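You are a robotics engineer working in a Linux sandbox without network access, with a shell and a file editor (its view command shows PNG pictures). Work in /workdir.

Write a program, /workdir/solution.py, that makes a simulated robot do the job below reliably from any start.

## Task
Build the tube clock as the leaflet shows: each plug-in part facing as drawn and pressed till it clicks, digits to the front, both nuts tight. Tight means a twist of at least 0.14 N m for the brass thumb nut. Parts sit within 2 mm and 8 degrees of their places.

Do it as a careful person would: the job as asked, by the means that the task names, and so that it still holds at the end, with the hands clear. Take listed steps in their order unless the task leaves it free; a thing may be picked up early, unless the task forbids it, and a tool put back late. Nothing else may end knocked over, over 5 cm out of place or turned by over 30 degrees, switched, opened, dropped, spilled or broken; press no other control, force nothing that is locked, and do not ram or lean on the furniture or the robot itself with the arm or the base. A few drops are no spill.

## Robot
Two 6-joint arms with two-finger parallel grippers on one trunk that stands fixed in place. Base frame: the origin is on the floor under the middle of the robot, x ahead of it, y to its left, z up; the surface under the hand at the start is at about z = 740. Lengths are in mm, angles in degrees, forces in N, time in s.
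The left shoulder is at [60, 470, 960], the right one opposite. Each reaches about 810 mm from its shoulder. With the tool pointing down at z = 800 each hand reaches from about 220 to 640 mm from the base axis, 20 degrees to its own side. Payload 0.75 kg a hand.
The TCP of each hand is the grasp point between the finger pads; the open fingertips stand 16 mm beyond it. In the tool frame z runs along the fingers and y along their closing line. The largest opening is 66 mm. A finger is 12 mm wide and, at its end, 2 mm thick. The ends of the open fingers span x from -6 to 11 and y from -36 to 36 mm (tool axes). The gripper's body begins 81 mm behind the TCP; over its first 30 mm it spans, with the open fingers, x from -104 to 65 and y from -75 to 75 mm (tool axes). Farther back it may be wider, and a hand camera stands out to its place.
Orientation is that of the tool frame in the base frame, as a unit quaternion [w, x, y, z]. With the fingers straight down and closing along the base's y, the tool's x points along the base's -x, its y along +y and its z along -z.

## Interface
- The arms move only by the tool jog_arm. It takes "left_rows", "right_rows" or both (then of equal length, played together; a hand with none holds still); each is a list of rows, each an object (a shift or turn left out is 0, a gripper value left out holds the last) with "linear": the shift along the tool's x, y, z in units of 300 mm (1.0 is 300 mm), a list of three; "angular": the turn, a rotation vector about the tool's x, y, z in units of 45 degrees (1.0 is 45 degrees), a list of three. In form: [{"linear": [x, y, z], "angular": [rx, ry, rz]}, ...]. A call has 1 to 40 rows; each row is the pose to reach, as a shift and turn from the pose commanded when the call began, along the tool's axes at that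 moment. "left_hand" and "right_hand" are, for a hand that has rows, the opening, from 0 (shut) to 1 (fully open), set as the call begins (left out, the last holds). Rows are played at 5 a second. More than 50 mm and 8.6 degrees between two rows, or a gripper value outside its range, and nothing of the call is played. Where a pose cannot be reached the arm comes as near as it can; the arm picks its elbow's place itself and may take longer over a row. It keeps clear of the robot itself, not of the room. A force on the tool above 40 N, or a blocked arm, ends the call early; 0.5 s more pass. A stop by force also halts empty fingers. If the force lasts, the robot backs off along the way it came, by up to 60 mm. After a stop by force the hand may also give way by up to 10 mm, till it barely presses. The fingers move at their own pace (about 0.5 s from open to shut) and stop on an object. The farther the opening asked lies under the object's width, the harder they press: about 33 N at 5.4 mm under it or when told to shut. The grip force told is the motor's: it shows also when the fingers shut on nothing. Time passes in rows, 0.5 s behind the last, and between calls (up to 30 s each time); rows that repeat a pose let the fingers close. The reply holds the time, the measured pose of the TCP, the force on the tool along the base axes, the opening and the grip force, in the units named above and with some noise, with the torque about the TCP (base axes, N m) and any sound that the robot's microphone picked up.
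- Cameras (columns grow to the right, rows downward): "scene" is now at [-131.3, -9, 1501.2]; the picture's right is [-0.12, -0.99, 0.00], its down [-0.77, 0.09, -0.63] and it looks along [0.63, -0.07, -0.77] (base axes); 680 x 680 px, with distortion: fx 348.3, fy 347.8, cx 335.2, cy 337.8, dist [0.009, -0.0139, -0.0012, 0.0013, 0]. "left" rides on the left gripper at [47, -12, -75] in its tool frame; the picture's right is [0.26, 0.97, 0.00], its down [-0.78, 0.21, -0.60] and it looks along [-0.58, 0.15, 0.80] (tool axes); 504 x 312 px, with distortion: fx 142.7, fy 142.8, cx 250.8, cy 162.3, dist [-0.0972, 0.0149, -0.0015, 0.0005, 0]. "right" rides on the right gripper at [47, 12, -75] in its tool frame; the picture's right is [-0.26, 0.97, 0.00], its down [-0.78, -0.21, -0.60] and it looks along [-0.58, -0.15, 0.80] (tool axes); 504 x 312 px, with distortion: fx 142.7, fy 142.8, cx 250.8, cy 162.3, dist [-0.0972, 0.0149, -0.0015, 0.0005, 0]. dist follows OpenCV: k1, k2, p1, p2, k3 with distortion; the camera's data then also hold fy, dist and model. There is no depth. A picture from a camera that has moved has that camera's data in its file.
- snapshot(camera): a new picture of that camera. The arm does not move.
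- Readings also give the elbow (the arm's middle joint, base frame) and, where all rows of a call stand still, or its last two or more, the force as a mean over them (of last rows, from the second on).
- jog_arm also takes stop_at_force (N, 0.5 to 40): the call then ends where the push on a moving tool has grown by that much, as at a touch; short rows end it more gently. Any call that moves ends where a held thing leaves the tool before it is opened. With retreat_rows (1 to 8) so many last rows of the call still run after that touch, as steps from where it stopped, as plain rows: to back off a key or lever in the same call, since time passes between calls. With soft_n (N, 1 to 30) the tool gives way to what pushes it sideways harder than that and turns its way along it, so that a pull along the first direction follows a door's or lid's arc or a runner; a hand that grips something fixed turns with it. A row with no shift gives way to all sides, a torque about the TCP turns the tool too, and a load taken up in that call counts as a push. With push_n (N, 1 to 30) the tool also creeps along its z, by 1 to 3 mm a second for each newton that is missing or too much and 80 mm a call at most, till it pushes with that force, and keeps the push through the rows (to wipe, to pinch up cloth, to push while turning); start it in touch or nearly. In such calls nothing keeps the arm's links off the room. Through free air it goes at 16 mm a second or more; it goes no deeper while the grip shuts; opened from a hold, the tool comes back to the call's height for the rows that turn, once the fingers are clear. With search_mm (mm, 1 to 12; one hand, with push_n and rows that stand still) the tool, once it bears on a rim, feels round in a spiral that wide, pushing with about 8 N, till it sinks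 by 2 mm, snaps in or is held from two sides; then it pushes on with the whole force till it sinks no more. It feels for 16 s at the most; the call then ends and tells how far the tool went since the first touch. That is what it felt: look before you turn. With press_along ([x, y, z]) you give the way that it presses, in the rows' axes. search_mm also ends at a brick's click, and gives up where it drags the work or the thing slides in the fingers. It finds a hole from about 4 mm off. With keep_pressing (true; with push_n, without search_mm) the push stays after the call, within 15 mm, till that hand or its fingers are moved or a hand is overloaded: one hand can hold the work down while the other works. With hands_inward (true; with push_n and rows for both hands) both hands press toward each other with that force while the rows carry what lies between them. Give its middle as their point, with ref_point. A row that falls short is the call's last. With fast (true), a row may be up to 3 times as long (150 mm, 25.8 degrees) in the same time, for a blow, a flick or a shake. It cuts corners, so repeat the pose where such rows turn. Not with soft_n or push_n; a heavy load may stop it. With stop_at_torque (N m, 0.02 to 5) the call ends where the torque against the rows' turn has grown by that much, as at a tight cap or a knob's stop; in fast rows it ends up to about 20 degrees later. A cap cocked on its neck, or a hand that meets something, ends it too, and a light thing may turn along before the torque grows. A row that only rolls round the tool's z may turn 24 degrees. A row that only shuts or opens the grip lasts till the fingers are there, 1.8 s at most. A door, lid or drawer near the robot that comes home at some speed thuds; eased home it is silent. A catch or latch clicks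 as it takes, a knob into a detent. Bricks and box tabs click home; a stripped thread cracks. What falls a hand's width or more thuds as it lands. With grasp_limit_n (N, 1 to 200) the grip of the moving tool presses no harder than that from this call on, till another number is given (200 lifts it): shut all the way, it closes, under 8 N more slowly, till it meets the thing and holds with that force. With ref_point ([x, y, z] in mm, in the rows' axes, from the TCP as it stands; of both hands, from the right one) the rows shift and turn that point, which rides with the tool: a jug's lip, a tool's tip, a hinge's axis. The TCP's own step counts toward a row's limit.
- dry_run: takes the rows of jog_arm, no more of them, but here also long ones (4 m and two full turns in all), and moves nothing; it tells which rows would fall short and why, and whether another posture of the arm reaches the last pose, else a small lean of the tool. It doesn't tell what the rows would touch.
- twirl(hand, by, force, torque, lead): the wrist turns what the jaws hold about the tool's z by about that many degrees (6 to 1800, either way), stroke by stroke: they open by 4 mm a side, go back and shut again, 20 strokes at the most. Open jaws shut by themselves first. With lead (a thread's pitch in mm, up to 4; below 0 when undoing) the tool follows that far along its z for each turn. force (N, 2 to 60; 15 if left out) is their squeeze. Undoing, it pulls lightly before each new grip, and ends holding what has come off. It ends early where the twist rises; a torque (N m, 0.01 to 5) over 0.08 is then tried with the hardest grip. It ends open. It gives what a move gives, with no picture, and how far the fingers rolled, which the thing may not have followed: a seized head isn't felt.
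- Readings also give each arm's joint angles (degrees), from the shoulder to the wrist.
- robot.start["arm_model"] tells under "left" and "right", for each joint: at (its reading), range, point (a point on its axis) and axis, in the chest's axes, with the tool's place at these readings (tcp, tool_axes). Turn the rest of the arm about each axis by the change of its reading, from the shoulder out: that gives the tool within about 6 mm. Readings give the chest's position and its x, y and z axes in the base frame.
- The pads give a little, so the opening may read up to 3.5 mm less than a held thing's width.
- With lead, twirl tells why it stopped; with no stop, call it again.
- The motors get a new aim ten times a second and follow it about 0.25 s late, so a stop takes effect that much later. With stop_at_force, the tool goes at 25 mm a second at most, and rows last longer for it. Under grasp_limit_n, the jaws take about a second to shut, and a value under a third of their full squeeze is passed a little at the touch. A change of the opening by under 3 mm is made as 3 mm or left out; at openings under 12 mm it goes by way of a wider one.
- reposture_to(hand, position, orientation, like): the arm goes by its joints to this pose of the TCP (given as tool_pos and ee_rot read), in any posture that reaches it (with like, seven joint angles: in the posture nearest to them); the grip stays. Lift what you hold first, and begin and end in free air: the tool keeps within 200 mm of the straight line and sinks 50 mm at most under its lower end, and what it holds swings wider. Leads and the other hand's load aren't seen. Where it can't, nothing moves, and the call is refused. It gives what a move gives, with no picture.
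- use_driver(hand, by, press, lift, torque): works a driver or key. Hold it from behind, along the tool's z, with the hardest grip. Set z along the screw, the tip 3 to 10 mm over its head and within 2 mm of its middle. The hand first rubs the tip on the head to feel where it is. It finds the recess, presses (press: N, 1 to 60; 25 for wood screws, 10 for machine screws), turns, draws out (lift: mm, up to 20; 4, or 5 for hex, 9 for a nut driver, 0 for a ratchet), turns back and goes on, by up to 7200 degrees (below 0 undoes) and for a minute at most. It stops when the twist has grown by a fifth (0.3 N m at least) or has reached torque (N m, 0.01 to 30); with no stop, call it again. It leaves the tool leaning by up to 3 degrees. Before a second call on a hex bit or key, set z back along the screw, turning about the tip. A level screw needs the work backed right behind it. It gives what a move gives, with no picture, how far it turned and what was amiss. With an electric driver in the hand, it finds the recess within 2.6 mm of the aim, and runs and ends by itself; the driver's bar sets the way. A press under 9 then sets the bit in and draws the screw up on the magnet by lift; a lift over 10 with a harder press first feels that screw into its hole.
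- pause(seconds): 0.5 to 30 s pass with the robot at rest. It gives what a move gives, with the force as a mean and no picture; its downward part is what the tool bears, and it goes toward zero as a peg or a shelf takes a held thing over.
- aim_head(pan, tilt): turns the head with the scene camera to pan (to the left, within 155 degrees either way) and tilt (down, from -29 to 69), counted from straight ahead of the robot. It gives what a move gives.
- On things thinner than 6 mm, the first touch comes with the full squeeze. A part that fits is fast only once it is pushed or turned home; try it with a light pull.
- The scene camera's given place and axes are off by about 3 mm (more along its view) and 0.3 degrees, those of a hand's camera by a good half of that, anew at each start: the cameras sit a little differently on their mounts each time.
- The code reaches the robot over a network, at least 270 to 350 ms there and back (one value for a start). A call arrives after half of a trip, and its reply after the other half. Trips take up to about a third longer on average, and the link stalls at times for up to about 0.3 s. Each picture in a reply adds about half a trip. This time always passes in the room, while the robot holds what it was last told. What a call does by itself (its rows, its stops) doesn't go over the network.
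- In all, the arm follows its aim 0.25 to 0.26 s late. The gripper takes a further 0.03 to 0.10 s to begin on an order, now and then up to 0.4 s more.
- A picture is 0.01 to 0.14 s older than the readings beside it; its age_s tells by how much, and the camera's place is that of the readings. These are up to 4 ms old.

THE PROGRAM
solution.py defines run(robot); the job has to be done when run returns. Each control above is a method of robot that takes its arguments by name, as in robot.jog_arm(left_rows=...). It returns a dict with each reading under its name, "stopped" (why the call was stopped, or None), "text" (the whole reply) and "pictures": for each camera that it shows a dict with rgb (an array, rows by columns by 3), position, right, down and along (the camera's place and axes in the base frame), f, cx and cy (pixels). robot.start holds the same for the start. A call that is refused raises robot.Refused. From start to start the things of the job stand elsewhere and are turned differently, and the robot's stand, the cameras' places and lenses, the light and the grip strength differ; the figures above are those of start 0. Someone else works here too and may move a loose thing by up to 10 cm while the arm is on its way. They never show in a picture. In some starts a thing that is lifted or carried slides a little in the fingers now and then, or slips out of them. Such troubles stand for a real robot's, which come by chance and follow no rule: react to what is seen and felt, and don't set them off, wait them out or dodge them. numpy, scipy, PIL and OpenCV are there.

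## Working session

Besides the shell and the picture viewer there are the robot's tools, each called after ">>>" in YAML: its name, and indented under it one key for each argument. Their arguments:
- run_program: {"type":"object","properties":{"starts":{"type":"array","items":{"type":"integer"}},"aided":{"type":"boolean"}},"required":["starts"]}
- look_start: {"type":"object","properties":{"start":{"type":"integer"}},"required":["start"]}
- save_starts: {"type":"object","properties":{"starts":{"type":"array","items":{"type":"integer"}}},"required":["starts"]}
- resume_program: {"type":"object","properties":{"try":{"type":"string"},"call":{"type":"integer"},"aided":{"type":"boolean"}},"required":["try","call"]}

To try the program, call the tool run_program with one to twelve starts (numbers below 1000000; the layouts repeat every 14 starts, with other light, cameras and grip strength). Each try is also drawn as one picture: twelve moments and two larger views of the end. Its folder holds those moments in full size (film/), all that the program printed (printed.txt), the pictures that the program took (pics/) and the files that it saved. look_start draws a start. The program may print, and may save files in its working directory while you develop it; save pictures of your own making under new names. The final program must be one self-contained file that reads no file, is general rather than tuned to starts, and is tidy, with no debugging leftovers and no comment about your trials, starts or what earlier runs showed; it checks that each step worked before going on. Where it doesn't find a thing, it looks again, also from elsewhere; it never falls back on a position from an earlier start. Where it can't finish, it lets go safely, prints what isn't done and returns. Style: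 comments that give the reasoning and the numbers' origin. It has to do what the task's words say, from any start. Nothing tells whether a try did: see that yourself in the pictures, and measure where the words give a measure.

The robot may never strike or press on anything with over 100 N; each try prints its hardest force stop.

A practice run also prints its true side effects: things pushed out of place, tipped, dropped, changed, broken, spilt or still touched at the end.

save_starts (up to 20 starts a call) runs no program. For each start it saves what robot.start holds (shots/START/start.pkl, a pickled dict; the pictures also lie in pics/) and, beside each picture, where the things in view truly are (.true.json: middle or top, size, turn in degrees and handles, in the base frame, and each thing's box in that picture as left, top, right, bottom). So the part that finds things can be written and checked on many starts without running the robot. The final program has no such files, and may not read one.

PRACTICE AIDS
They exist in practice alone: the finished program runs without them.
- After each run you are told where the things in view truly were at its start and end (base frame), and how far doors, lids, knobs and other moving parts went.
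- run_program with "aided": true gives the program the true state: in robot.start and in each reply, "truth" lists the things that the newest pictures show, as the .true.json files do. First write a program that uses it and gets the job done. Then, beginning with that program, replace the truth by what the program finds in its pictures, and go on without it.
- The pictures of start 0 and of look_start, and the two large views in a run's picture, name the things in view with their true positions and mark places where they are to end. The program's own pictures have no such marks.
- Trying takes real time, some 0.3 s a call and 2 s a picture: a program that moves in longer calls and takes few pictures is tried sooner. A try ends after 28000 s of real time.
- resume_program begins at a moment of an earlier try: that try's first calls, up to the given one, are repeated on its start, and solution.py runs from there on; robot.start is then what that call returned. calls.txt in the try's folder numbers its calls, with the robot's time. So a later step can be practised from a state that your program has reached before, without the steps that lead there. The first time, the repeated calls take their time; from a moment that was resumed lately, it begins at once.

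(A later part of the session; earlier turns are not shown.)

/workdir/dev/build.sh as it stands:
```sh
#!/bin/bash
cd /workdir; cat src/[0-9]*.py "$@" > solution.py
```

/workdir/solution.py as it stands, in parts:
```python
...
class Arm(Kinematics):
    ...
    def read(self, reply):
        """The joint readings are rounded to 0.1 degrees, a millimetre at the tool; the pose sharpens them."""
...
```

```bash
cd /workdir; cat src/50_arm.py src/55_room.py src/60_calib.py
```

```text
# ----------------------------------------------------------------------------
# The arms.
# ----------------------------------------------------------------------------

# Link lengths as robot.start["arm_model"] gives them.
UPPER_ARM, FOREARM, HAND = np.array([59.55, 0.0, 300.0]), 300.0, 199.7
TOOL_DOWN = np.diag([-1.0, 1.0, -1.0])
# The joints' ranges from the same model, less a few degrees; the wrist is kept bent, off its singular line.
LOWEST, HIGHEST = np.array([-120.0, -60, 14, -110, 6, -170]), np.array([120.0, 69, 150, 110, 122, 170])
# Friction: a joint stays put until its order leads by SLACK degrees, and then stops within SCATTER.
SLACK = np.array([0.11, 0.8, 0.32, 0.2, 0.12, 0.12])
SCATTER = np.array([0.06, 0.07, 0.11, 0.1, 0.14, 0.14])
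# N m for each degree by which an order leads its joint, from force readings against a fixed stop.
STIFFNESS = np.array([1.6, 4.6, 4.0, 1.0, 2.1, 0.25])
SHOULDER, WRIST = np.eye(6)[[1, 5]]


def quaternion_axes(quaternion):
    w, x, y, z = quaternion
    return Rotation.from_quat([x, y, z, w]).as_matrix()


def pointing(heading, lean=0.0, toward=None):
    """Tool axes with the camera on the near side as one looks along heading, and the fingers
    leaning from straight down toward that heading or another one."""
    way = heading_vector(heading if toward is None else toward)
    return turn(np.cross(way, Z) * lean) @ turn(Z * heading) @ TOOL_DOWN


def camera_pose(picture):
    left, _, right = np.linalg.svd(np.stack([picture["right"], picture["down"], picture["along"]], 1))
    return pose(picture["position"], left @ right)


class Kinematics:
    """An arm's six joints, counted about the base's z or y when all stand at 0."""

    def __init__(self, shoulder):
        self.shoulder = np.asarray(shoulder, float)

    def chain(self, joints):
        """The tool's pose and its Jacobian (mm and degrees for a degree)."""
        axes, place, lines = np.eye(3), self.shoulder, []
        links = (0 * Z, UPPER_ARM, FOREARM * Z, 0 * Z, 0 * Z, HAND * Z)
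        for angle, axis, link in zip(joints, (Z, Y, Y, Z, Y, Z), links):
            lines.append((axes @ axis, place))
            axes = axes @ turn(axis * angle)
            place = place + axes @ link
        directions, points = np.array(lines).transpose(1, 0, 2)
        return pose(place, axes), np.c_[np.radians(np.cross(directions, place - points)), directions].T

    def forward(self, joints):
        return self.chain(joints)[0]

    def inverse(self, tool):
        """The joints for a pose with the elbow up and the wrist bent down, or None beyond reach."""
        wrist = tool[:3, 3] - HAND * tool[:3, 2] - self.shoulder
        out, far, upper = np.hypot(*wrist[:2]), norm(wrist), norm(UPPER_ARM)
        cosine = (upper ** 2 + far ** 2 - FOREARM ** 2) / (2 * upper * far)
        if abs(cosine) >= 1:
            return None
        waist = np.degrees(np.arctan2(wrist[1], wrist[0]))
        first = np.arctan2(out, wrist[2]) - np.arccos(cosine)
        second = np.degrees(np.arctan2(out - upper * np.sin(first), wrist[2] - upper * np.cos(first)))
        shoulder = np.degrees(first - np.arctan2(UPPER_ARM[0], UPPER_ARM[2]))
        rest = (turn(Z * waist) @ turn(Y * second)).T @ tool[:3, :3]
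        roll, bend, spin = np.degrees([np.arctan2(rest[1, 2], rest[0, 2]), np.arccos(np.clip(rest[2, 2], -1, 1)),
                                       np.arctan2(rest[2, 1], -rest[2, 0])])
        return np.array([waist, shoulder, second - shoulder, roll, bend, spin])


class Arm(Kinematics):
    """An arm with its camera.  Poses are those of the real fingers, not the ones that the motors tell."""

    def __init__(self, link, side):
        start = link.robot.start
        super().__init__(np.add(start["chest position"], start["arm_model"][side]["point"][1]))
        self.link, self.side = link, side
        self.signs = np.ones(6) if side == "right" else np.array([-1.0, 1, 1, -1, 1, -1])
        # What calibration finds: the joints' zero errors, the shoulder's shift and the fingers' pose on the wrist.
        self.offsets, self.stand, self.bend = np.zeros(6), np.zeros(3), np.eye(4)
        self.read(start)
        # The joints as last ordered; how far they hang below an order and lag behind it, and the doubt about both.
        self.order = self.joints.copy()
        self.sag, self.slack = np.zeros(6), SLACK.copy()
        self.unsure = np.array([np.diag([0.3, 0.2 * slack]) ** 2 for slack in SLACK])
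        self.lens = Lens(start["pictures"][side])
        self.told_mount = inv(self.forward(self.joints)) @ camera_pose(start["pictures"][side])
        self.mount = self.told_mount.copy()
        self.brightest = np.zeros((self.lens.height, self.lens.width), np.float32)
        self.views, self.parked = [], False
        # What the hand holds and by which grip, its pose in the tool's frame and the picture that told so,
        # whether it has met anything since, and whether the robot has told of its loss.
        self.held = self.grasp = self.hold = self.glimpse = None
        self.pushed = self.emptied = False
        link.arms.append(self)

    def read(self, reply):
        """The joint readings are rounded to 0.1 degrees, a millimetre at the tool; the pose sharpens them."""
        # The third of the seven readings is of a joint that this arm lacks.
        joints = np.delete(reply[self.side + "_joint angles"], 2) * self.signs
        told = pose(reply[self.side + "_tool_pos"], quaternion_axes(reply[self.side + "_ee_rot"]))
        tool, jacobian = self.chain(joints)
        weights = 1 / np.array([0.1, 0.1, 0.1, 0.05, 0.05, 0.05])
        rows = np.vstack([jacobian * weights[:, None], np.eye(6) / 0.04])
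        self.joints = joints + np.linalg.lstsq(rows, np.r_[gap(told, tool) * weights, np.zeros(6)], rcond=None)[0]
        self.opening = float(reply[self.side + "_opening"])

    def tool_at(self, joints):
        return shifted(self.forward(joints + self.offsets), self.stand) @ self.bend

    @property
    def tool(self):
        return self.tool_at(self.joints)

    def solve(self, tool):
        """The joint readings at which the real fingers have this pose, or None."""
        joints = self.inverse(shifted(tool, -self.stand) @ inv(self.bend))
        return None if joints is None else joints - self.offsets

    def joints_for(self, tool):
        joints = self.solve(tool)
        if joints is None:
            raise Trouble(f"a pose is beyond the {self.side} arm's reach")
        return joints

    def leeway(self, tool):
        """By how many degrees the joints stay inside their ranges at this pose; below 0 it is out of reach."""
        joints = self.solve(tool)
        return -90.0 if joints is None else float(np.minimum(joints - LOWEST, HIGHEST - joints).min())

    def outward(self, point):
        return heading_of(point - self.shoulder)

    def play(self, orders, **options):
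        """Sends a list of joint orders as rows.  Gives the last reply.

        A call takes 40 rows of up to 50 mm and 8.6 degrees; a tenth of each step is kept in hand.
        """
        steps, last, self.parked = [], self.order, False
        for order in orders:
            step = gap(self.forward(order), self.forward(last))
            count = int(max(norm(step[:3]) / 44, norm(step[3:]) / 7.8)) + 1
            steps += [last + (order - last) * (k + 1) / count for k in range(count)]
            last = order
        for first in range(0, len(steps), 40):
            part, back = steps[first:first + 40], inv(self.forward(self.order))
            moves = [back @ self.forward(order) for order in part]
            rows = [{"linear": (move[:3, 3] / 300).tolist(), "angular": (turn_of(move) / 45).tolist()}
                    for move in moves]
            reply = self.link.call("jog_arm", **{self.side + "_rows": rows}, **options)
            self.order = part[-1]
            # After a stop the robot takes the measured pose as its order.
            if reply["stopped"] or "out of reach" in reply["text"]:
                self.order = self.joints.copy()
                self.emptied = self.emptied or "left the tool" in str(reply["stopped"])
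                reply["short"] = True
                break
        return reply

    def follow(self, path, hold=2, free=True, **options):
        """Takes the joints along a path, each led by its slack, and then eases them.

        Only a move through free air tells anything about sag and slack.
        """
        orders, last, way = [], self.joints, np.zeros(6)
        start = self.joints
        for joints in path:
            moving = np.abs(joints - last) > SCATTER / 2
            way = np.where(moving, np.sign(joints - last), way)
            last = np.where(moving, joints, last)
            orders.append(joints + self.sag + way * self.slack)
        reply = self.play(orders + orders[-1:] * hold + [path[-1] + self.sag], **options)
        if "force on the tool" in str(reply["stopped"]):
            raise Trouble(f"the {self.side} hand has met something")
        if free and "short" not in reply:
            self.learn(path[-1] - self.joints, way, np.abs(path[-1] - start).max())
        return reply

    def learn(self, short, way, travel):
        """A Kalman step for each joint's sag and slack, from how far it fell short.

        Both change with the posture, so they are the less sure the farther the arm has gone.
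        """
        for k in range(6):
            self.unsure[k] += np.diag([0.015 + 0.01 * min(travel, 30), 0.001 * min(travel, 30)]) ** 2
            if way[k]:
                effect = np.array([1.0, way[k]])
                gain = self.unsure[k] @ effect / (effect @ self.unsure[k] @ effect + SCATTER[k] ** 2)
                self.sag[k] += gain[0] * short[k]
                self.slack[k] = np.clip(self.slack[k] + gain[1] * short[k], SLACK[k] / 2, SLACK[k] * 2)
                self.unsure[k] -= np.outer(gain, effect @ self.unsure[k])

    def line(self, target, pace=30.0, first=None):
        """Joint positions along the straight way to a pose, pace mm apart; the wrist turns the way its range allows."""
        first = self.joints if first is None else first
        start, goal = self.tool_at(first), self.joints_for(target)
        spin = goal[5] - first[5]
        step = gap(target @ pose(axes=turn(-Z * spin)), start)
        count = int(max(norm(step[:3]) / pace, norm(step[3:]) / 5, abs(spin) / 6.5)) + 1
        path = []
        for k in range(1, count):
            joints = self.solve(nudged(start, step * k / count) @ pose(axes=turn(Z * spin * k / count)))
            even = first + (goal - first) * k / count
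            if joints is None or (np.minimum(joints - LOWEST, HIGHEST - joints)[:5] < 0).any():
                joints = even
            joints[5] = even[5] + wrap(joints[5] - even[5])
            path.append(joints)
        return path + [goal]

    def move(self, *targets, pace=30.0, **options):
        path = [self.joints]
        for target in targets:
            path += self.line(target, pace, path[-1])
        return self.follow(path[1:], **options)

    def settle(self, target, within=0.6, tries=4, height=0.5):
        """Moves to a pose again and again until the readings have the fingers there; height is that error's weight."""
        for _ in range(tries):
            miss = gap(target, self.tool)
            if norm(miss[:3] * (1, 1, height)) < within and norm(miss[3:]) < 0.7:
                break
            self.move(target, pace=12)

    def lead(self, force, torque=(0, 0, 0)):
        """By how much the orders must lead the joints for the tool to exert this force and torque."""
        jacobian = self.chain(self.joints)[1]
        return (np.degrees(force) @ jacobian[:3] / 1000 + np.asarray(torque) @ jacobian[3:]) / STIFFNESS

    def press(self, force, at=(0, 0, 0), rows=6, **options):
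        """Builds up a force at a point of the tool.  A plain order to go down would push sideways too, half as hard."""
        lead = self.lead(force, np.cross(self.tool[:3, :3] @ at, force) / 1000)
        # Friction takes the first part of each lead.
        lead += np.clip(lead, -self.slack, self.slack) * 0.7
        start, end = self.order, self.joints + self.sag + lead
        ramp = [start + (end - start) * (k + 1) / rows for k in range(rows)]
        return self.play(ramp + [end] * 3, **options)

    def dipped(self, joints, by):
        """The joints with the tool let down so far by the shoulder alone."""
        return joints + SHOULDER * by / -self.chain(joints)[1][2, 1]

    def dip(self, by):
        """Lets the tool down with only one joint moving, which strays half as far as a straight move does."""
        end = self.order + SHOULDER * (self.dipped(self.joints, by) + self.sag + self.slack - self.order)
        return self.play([self.order + (end - self.order) * share for share in (0.5, 0.7, 0.85, 1, 1, 1)])

    def ease(self):
        """Takes all push off the tool, so that it does not spring aside when it comes free."""
        rest = self.joints + self.sag
        return self.play([(self.order + rest) / 2] + [rest] * 3)

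    def grip(self, opening):
        """The fingers take some 0.6 s, which is three rows."""
        return self.play([self.order] * 3, **{self.side + "_hand": opening / WIDEST})

    def look(self):
        picture = self.link.call("snapshot", camera=self.side)["pictures"][self.side]
        if self.opening > WIDEST - 0.5:
            self.brightest = np.maximum(self.brightest, picture["rgb"].mean(2, dtype=np.float32))
        return Shot(picture["rgb"], self.lens, self.tool @ self.mount, finger_mask(self.lens, self.mount, self.opening))


class Link:
    """The way to the robot.  latched tells whether the last sound was a part clicking home, not one coming free."""

    def __init__(self, robot):
        self.robot, self.arms, self.latched = robot, [], False

    def call(self, name, **arguments):
        reply = getattr(self.robot, name)(**arguments)
        heard = str(reply.get("heard"))
        if "snap" in heard or "pop" in heard:
            self.latched = heard.rfind("snap") > heard.rfind("pop")
        if "left_tool_pos" in reply:
            for arm in self.arms:
                arm.read(reply)
        return reply


# ----------------------------------------------------------------------------
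# Keeping clear.  The hand is a cloud of points and each thing an upright box.
# ----------------------------------------------------------------------------


def box_points(low, high, spacing):
    """Points on the faces of a box."""
    lines = [np.linspace(a, b, int((b - a) / spacing) + 2) for a, b in zip(low, high)]
    grid = np.stack(np.meshgrid(*lines), -1).reshape(-1, 3)
    return grid[((grid == low) | (grid == high)).any(1)]


# The body as the robot's description gives it, drawn on to the wrist, and the camera's housing.
BODY_POINTS = np.vstack([
    box_points((-104, -75, -111), (65, 75, -81), 20), box_points((-50, -50, -230), (65, 50, -111), 30),
    [(x, y, z) for x, z in ((31, -88), (47, -75), (63, -62), (77, -81)) for y in (-35, -12, 12, 35)]])
# One finger, from its 2 mm end back to the slide: the corners of its section at each depth.
FINGER_POINTS = np.array([(x, y, z) for z in (16, 12, 8, 3, -3, -10, -20, -32, -45, -60)
                          for x in np.linspace(-2 - 0.36 * (16 - z), 10 + 0.2 * (16 - z), 4)
                          for y in (0.1 * (16 - z), 2.5 + 0.44 * (16 - z))])


def hand_points(opening):
    return np.vstack([finger_points(FINGER_POINTS, opening, 1), finger_points(FINGER_POINTS, opening, -1), BODY_POINTS])


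def room_around(points, boxes):
    """The least distance from points to boxes, each the pose of its foot and a size as in Kind."""
    least = np.inf
    for frame, size in boxes:
        at = np.abs(carry(inv(frame), points) - Z * size[-1] / 2)
        if len(size) == 3:
            out = at - (*size[:2], size[2] / 2)
        else:
            out = np.c_[np.hypot(*at.T[:2]) - size[0], at[:, 2] - size[1] / 2]
        least = min(least, (np.linalg.norm(np.maximum(out, 0), axis=1) + np.minimum(out.max(1), 0)).min())
    return float(least)


def room_ahead(points):
    """How far points are from the leaflets, which stand along the mats' far edge and lean back by some 20 degrees."""
    return float((690 + 0.35 * (points[:, 2] - TABLE) - points[:, 0]).min())


def raised(arm, tool, by):
    """The pose so much higher, drawn in toward the shoulder as far as the arm's reach asks."""
    for back in range(0, 200, 5):
        higher = shifted(tool, Z * by - heading_vector(arm.outward(tool[:3, 3])) * back)
        if arm.leeway(higher) > 0:
            return higher
    return tool


def travel(arm, target, boxes, load=None, margin=22.0):
    """Takes the hand to a pose by the lowest way that keeps it and its load (points in the tool's frame) clear.

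    The margin is twice what the soft joints sag on a long move.
    """
    points = hand_points(arm.opening) if load is None else np.vstack([hand_points(arm.opening), load])

    def room(tool):
        cloud = carry(tool, points)
        return min(room_around(cloud, boxes), cloud[:, 2].min() - TABLE)

    start, best = arm.tool, None
    lower = min(start[2, 3], target[2, 3])
    for rise in range(0, 281, 20):
        ends = [raised(arm, tool, max(lower + rise - tool[2, 3], 0)) for tool in (start, target)]
        first = arm.solve(ends[0])
        path = [first] + arm.line(ends[1], 20, first)
        least = min(room(arm.tool_at(joints)) for joints in path if joints is not None)
        if best is None or least > best[0] + 1:
            best = least, ends
        if least > margin:
            break
    over_start, over_target = best[1]
    if norm(gap(over_start, start)) > 1:
        reply = arm.move(over_start, over_target)
    else:
        reply = arm.move(over_target)
    if norm(gap(over_target, target)) > 1 and not reply["stopped"]:
        reply = arm.move(target, pace=20)
    return reply


# ----------------------------------------------------------------------------
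# Calibration.
# ----------------------------------------------------------------------------


def view_pose(arm, point, distance, spin=0.0, lean=0.0, toward=0.0):
    """A tool pose that has the point in the free upper half of the hand's picture.

    spin and toward count from the line that leads out from the shoulder.  The tool leans out
    farther where the arm would not reach otherwise.
    """
    out = arm.outward(point)
    sight = np.array([-0.12, -np.sign(arm.mount[1, 3]) * 0.08, 1.0])
    for more in range(0, 60, 4):
        axes = turn(np.cross(heading_vector(out), Z) * more) @ pointing(out + spin, lean, out + toward)
        tool = pose(point - axes @ (sight * distance + arm.mount[:3, 3]), axes)
        if arm.leeway(tool) > 2:
            return tool
    return None


def calibrate(arms, anchors):
    """Finds the joints' zero errors from views of the base, which stands flat on the table.

    Each view is (joints, the base as the camera saw it, its information matrix, the number of the
    place where the base stood).  anchors holds a guess (x, y, yaw) for each place; better ones come back.
    """
    arms = [arm for arm in arms if arm.views]
    # Each arm has six offsets, six numbers for its bend and two for its stand.
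    count = 14 * len(arms)
    # The robot's description allows for some degrees at the joints, and 6 mm or so in the head camera's guess.
    doubts = np.r_[np.tile([1.5, 1.5, 1.5, 3, 3, 3, 1, 1, 1, 0.2, 0.2, 0.2, 4, 4], len(arms)),
                   np.tile([6, 6, 1], len(anchors))]
    guess = np.r_[np.zeros(count), np.ravel(anchors)]
    # The joints' play makes each view some tenths of a mm and of a degree less sure than its fit says.
    floor = np.diag([0.4, 0.4, 0.4, 0.3, 0.3, 0.1]) ** 2
    views = [(arm, joints, seen, np.linalg.inv(np.linalg.cholesky(4 * np.linalg.inv(sure) + floor)), place)
             for arm in arms for joints, seen, sure, place in arm.views]

    def misses(scaled):
        values = guess + scaled * doubts
        for arm, own in zip(arms, values[:count].reshape(-1, 14)):
            arm.offsets, arm.bend, arm.stand = own[:6], pose(own[6:9], turn(own[9:12])), np.r_[own[12:], 0]
        stood = [level(x, y, TABLE, yaw) for x, y, yaw in values[count:].reshape(-1, 3)]
        return np.concatenate([white @ gap(arm.tool_at(joints) @ arm.mount @ seen, stood[place])
                               for arm, joints, seen, white, place in views] + [scaled])

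    scaled = least_squares(misses, np.zeros(len(guess)), loss="soft_l1", f_scale=2, max_nfev=15).x
    misses(scaled)
    return (guess + scaled * doubts)[count:].reshape(-1, 3)


def find_blur(shot, solids, frame):
    """Cameras differ in sharpness; this keeps the blur with which the drawing fits best."""
    scores = {}
    for shot.lens.blur in (0.45, 0.55, 0.65, 0.8, 1.0, 1.25):
        match = Match(shot, solids, frame)
        scores[shot.lens.blur] = ((match.image - match.drawn) ** 2 * match.weight[..., None]).sum() / match.weight.sum()
    shot.lens.blur = min(scores, key=scores.get)
```

```bash
cd /workdir; cat src/75_plan.py; grep -n '#\|"""' src/20_vision.py
```

```text
# ----------------------------------------------------------------------------
# Choosing a grip: one that an arm can reach and has room for, both where the
# thing lies and where it is to go.  The costs only rank the grips: 1 stands for
# 7 degrees of lean, 3 degrees nearer a joint's end or 0.7 mm less room.
# ----------------------------------------------------------------------------

# The outline of a finger's pad, from 35 mm up round the tip and back.
PAD = np.vstack([np.linspace(a, b, 40) for a, b in (((-14.6, 0, -18), (-2, 0, 16)), ((-2, 0, 16), (10, 0, 16)),
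                                                    ((10, 0, 16), (17, 0, -18)))])
# The middle of the fingertips.
TIP = np.array([4.0, 0.0, 16.0])
# Leaning to the camera's side, the hand clears the table up to 50 degrees; the other way its long side dips early.
LEANS = (0, 5, 10, 15, 20, 25, 30, 35, 40, 45, 50, -5, -10, -15, -20)
ALL_ROUND = np.arange(0, 360, 15)
# How high above a part's foot the fingertips end.  A module sinks 2 mm into its socket before it needs a push, and
# its board ends at 7 mm: held at 3 mm it has 4 mm in the pads.
TIP_HEIGHTS = {"chip": 3.0, "red module": 3.2, "blue module": 3.2, "buzzer": 4.8, "sleeve": 8.0, "nut": 2.5,
               "tube": 45.0}
# These lie so deep in the pads that a millimetre of height does not matter.
DEEP_GRIPS = ("sleeve", "tube", "plate")
# Above this a tube is too narrow to touch the pads.
GLASS_TOP = 62.0


class Grip:
    """The tool's pose in a thing's frame, with its lowest point at low and the pads centred on point below top.

    The fingers open by gape more than width.  They end up width apart, or down to narrowest if the thing may turn
    between them.  pivot is the middle of what they hold.
    """

    def __init__(self, point, axes, low, top, width=0.0, gape=0.0, cost=0.0, narrowest=None):
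        pad = PAD @ axes.T
        lift = low - pad[:, 2].min()
        touching = pad[pad[:, 2] + lift < top]
        self.tool = pose((*(point - (touching.min(0) + touching.max(0))[:2] / 2), lift), axes)
        self.pivot = np.array([*point, (max(low, 0) + top) / 2])
        self.width, self.narrowest, self.opening, self.cost = width, narrowest or width, min(width + gape, WIDEST), cost


def plate_grips(plate):
    """The fingers go into two holes and take the web between them; a finger fits a hole up to 34 degrees of lean.

    The bars of the plate's rest lie under its outer holes.  From behind and without a lean, the camera sees little
    of the base past the plate.
    """
    low, rolls = (0.3, [0]) if plate.on_table else (-4, (0, 7, -7, 14, -14, 20, -20))
    return [Grip((x, RING_Y), turn(Y * roll) @ pointing(heading, lean), low, 3, width, 18,
                 0.003 * x * x + 0.15 * abs(lean) + 0.03 * roll ** 2 + 0.5 * max(10 - lean, 0) * (heading == 270))
            for x, width in ((0, 5), (30.5, 14), (-30.5, 14)) for heading in (90, 270)
            for lean in (0, 8, 15, 20, 25, 30, 34, -8, -15) for roll in rolls]


def rough_grips(thing, gape):
    """Grips that only serve to bring a part nearer.

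    A light part turns square to the pads when they meet it askew, or else it is held by its corners.  Held off its
    middle, it can be got from close beside something else.
    """
    size = thing.kind.size
    if len(size) == 2:
        sides = [(heading, 2 * size[0], 0) for heading in ALL_ROUND]
    else:
        sides = [(90 * k + askew, 2 * np.abs(heading_vector(90 * k + askew)) @ (size[1], size[0], 0), askew)
                 for k in range(4) for askew in (0, 8, -8, 15, -15, 25, -25, 35, -35, 45)]
    low = TIP_HEIGHTS["tube"] if thing.kind.name == "tube" else 2.5
    # A lying tube is so long that it is only taken square, and it may be taken by either end.
    long = thing.kind is LYING_TUBE
    return [Grip(heading_vector(heading)[:2] * aside * (24 if long else 3.5), pointing(heading, lean), low,
                 min(size[-1], GLASS_TOP), width, gape, lean_cost(lean) + 0.3 * abs(askew) + 10 * abs(aside),
                 2 * min(size[:-1]) if askew else None)
            for heading, width, askew in sides if width < 50 and not (askew and long) for lean in LEANS
            for aside in ((0, 1, -1) if abs(lean) <= 10 else [0])]


def lean_cost(lean):
    return 0.15 * abs(lean) + 0.1 * max(-lean, 0) + 0.5 * max(lean - 40, 0) + 0.8 * max(lean - 45, 0)


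def grips(thing, rough):
    """The ways to hold a thing."""
    kind = thing.kind
    # On the base the rings leave no room for a wide opening.
    gape = 8 if thing.perched else 14
    if kind.name == "base":
        # The base is wider than the hand opens.  The notch between its two middle rings is near its centre.
        return [Grip((0, RING_Y), pointing(heading, lean), BOARD + 3, RING_TOP, 19, 15, 0.5 * abs(lean))
                for heading in (0, 180) for lean in LEANS if abs(lean) <= 20]
    if kind.name == "plate":
        return plate_grips(thing)
    if rough:
        return rough_grips(thing, gape)
    if kind.fallen:
        return [rolling_grip(kind, lean) for lean in (45, 40, 35, 30)]
    # A part that has to be pressed home gets less lean, as the push would swing it between the pads.
    return [Grip((0, 0), pointing(heading, lean), TIP_HEIGHTS[kind.name], min(kind.size[-1], GLASS_TOP),
                 2 * kind.size[-2], gape, lean_cost(lean))
            for heading in (ALL_ROUND if len(kind.size) == 2 else (0, 180))
            for lean in LEANS if lean <= (15 if kind.name in PLUGS else 25)]


def rolling_grip(kind, lean):
    """A grip that leans along y, to roll a fallen part by leaning back.  The tips stay 2 mm inside its far side."""
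    grip = Grip((0, 0), pointing(90, lean), 2.5, kind.size[-1], 2 * kind.size[0], 14)
    grip.tool[1, 3] -= max(carry(grip.tool, PAD)[:, 1].max() + 2 - kind.size[-2], 0)
    return grip


def rolled(kind, angle):
    """The pose in which a fallen part stands on the edge of its far side."""
    axes, half = turn(-X * angle), np.array([0, kind.size[-2], kind.size[-1] / 2])
    return pose(Z * (np.abs(axes[2]) @ half), axes) @ pose(-Z * half[2])


def reach_cost(arm, tool, lift=0.0):
    """Counts against a pose near the end of a joint's range, where the arm is stretched and least exact."""
    joints = arm.solve(tool)
    if joints is None or (lift and arm.leeway(shifted(tool, Z * lift)) < 0):
        return np.inf
    leeway = np.minimum(joints - LOWEST, HIGHEST - joints).min()
    return np.inf if leeway < 0 else 0.3 * max(14 - leeway, 0) + 0.01 * abs(joints[5])


def room_cost(tool, opening, boxes, least=1.5):
    """Counts against a pose with little room round the hand."""
    cloud = carry(tool, hand_points(opening))
    body = cloud[-len(BODY_POINTS):]
    room = min(room_around(cloud, boxes), room_around(body, boxes) - 5, body[:, 2].min() - TABLE - 5)
    return np.inf if room < least else 1.5 * max(6 - room, 0) + 0.2 * max(15 - room_ahead(body), 0)


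def plan(arms, thing, goals, boxes, rough, misses):
    """The best (arm, grip, goal) to take a thing to one of the goals, each (cost, pose); None if there is none.

    After a miss the costs are shuffled a little, so that the next try is with another grip and from another side.
    """
    chance = np.random.default_rng(misses)
    offers = [(grip.cost + reach_cost(arm, thing.frame @ grip.tool, 15) + 6 * misses * chance.random(), arm, grip)
              for grip in grips(thing, rough) for arm in arms]
    best = np.inf, None
    for cost, arm, grip in sorted(offers, key=first_of):
        if cost >= best[0]:
            break
        start = thing.frame @ grip.tool
        cost += room_cost(start, grip.opening, boxes)
        if cost >= best[0]:
            continue
        spin = arm.solve(start)[5]
        ends = [(extra + reach_cost(arm, goal @ grip.tool, 25), goal)
                for extra, goal in goals if cost + extra < best[0]]
        for more, goal in sorted(ends, key=first_of):
            if cost + more >= best[0]:
                break
            # To let go, the fingers open by 7 mm or so.
            end = goal @ grip.tool
            more += 0.01 * abs(arm.solve(end)[5] - spin) + room_cost(end, grip.width + 7, boxes, 0.5)
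            if cost + more < best[0]:
                best = cost + more, (arm, grip, goal)
    return best[1]
3:# ----------------------------------------------------------------------------
4:# Seeing.  A thing is measured by drawing its model as the camera would see it
5:# and moving the model until drawing and picture agree.
6:# ----------------------------------------------------------------------------
8:# Four rays a pixel, on a turned grid so that edges fall in quarter-pixel steps.
10:# The depth of a ray that meets nothing.
12:# Sheen and shadow are taken to change over six times the width of an edge, too slowly to pass for one.
28:    """A camera's pixels and their rays, with OpenCV's distortion model."""
42:        # An edge's softness in pixels; find_blur measures it for the hands' cameras.
44:        # The distortion polynomial folds back far outside the picture, so points are kept within this radius.
56:        """The pixels' rays at depth 1, by undoing the distortion step by step."""
64:        """Where points in the camera's frame fall; those behind it land outside the picture."""
70:        """The part of the picture that holds these points, as left, top, right, bottom."""
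78:    """A prism along the z of its frame, from low to high.
82:    """
89:        # Its corners only serve to bound it in a picture; those of an octagon round a circle lie 1.083 radii out.
104:    """Where rays enter and leave an upright outline, and whether they do so through its ends."""
119:    """Casts rays at solids whose pose in the camera's frame is seen.
122:    """
170:    """The faces' colours under even light; walls get a good half of what tops get."""
176:    """A picture, the pose of its camera and the pixels that show something else than the work."""
188:        """The points at that height that show in these pixels."""
193:        """The pixels that solids at this pose would fill."""
208:        """The picture without its slow changes, and the square of that."""
217:        """The free pixels, the table with things of that size wiped off it, what was wiped off, and their products."""
230:    """A model at one pose, laid over a picture that is softened by soft pixels.
234:    """
258:        # What lies behind the thing is taken to go on from around it.
266:        """A blur that draws on the known pixels alone; with always it fills the whole window."""
276:        """Light differs from face to face, so each gets the colour that fits best; stiff pixels' worth
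277:        of its nominal colour keeps the small ones sensible."""
287:        # Sheen and shadow change the colours slowly across a face.
293:        # The score is the share of the picture's edges that the drawing explains.
298:        """Takes out slow changes, such as shadows and sheen."""
304:        """The normal equations for a step of the pose (mm and degrees, in the camera's outer frame)."""
324:        # Errors well above the usual ones come from things that the model lacks, and count less.
327:        # The blur spreads each error over 4 pi sigma^2 pixels, which together count as one measurement.
342:    """The covariance that a pose has at the least, as a model's edges are only right to some 0.3 mm.
345:    """
358:    """Moves solids from frame to where the picture shows them.
363:    """
369:            # Far from the answer, free colours would soak up the misfit that has to move the model.
379:            # The slopes hold for about an edge's width, so no step goes farther.
```

```bash
cd /workdir; dev/build.sh; python -c "import ast;ast.parse(open('solution.py').read())"; grep -c "" solution.py; grep -n "dev harness\|truth\|open(" solution.py; cp solution.py dev/clean_067.py; cp -r src src_old_067; free -m; pgrep -af python
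```

```text
2924
               total        used        free      shared  buff/cache   available
Mem:            3984         388        3281          13         561        3595
Swap:              0           0           0
```

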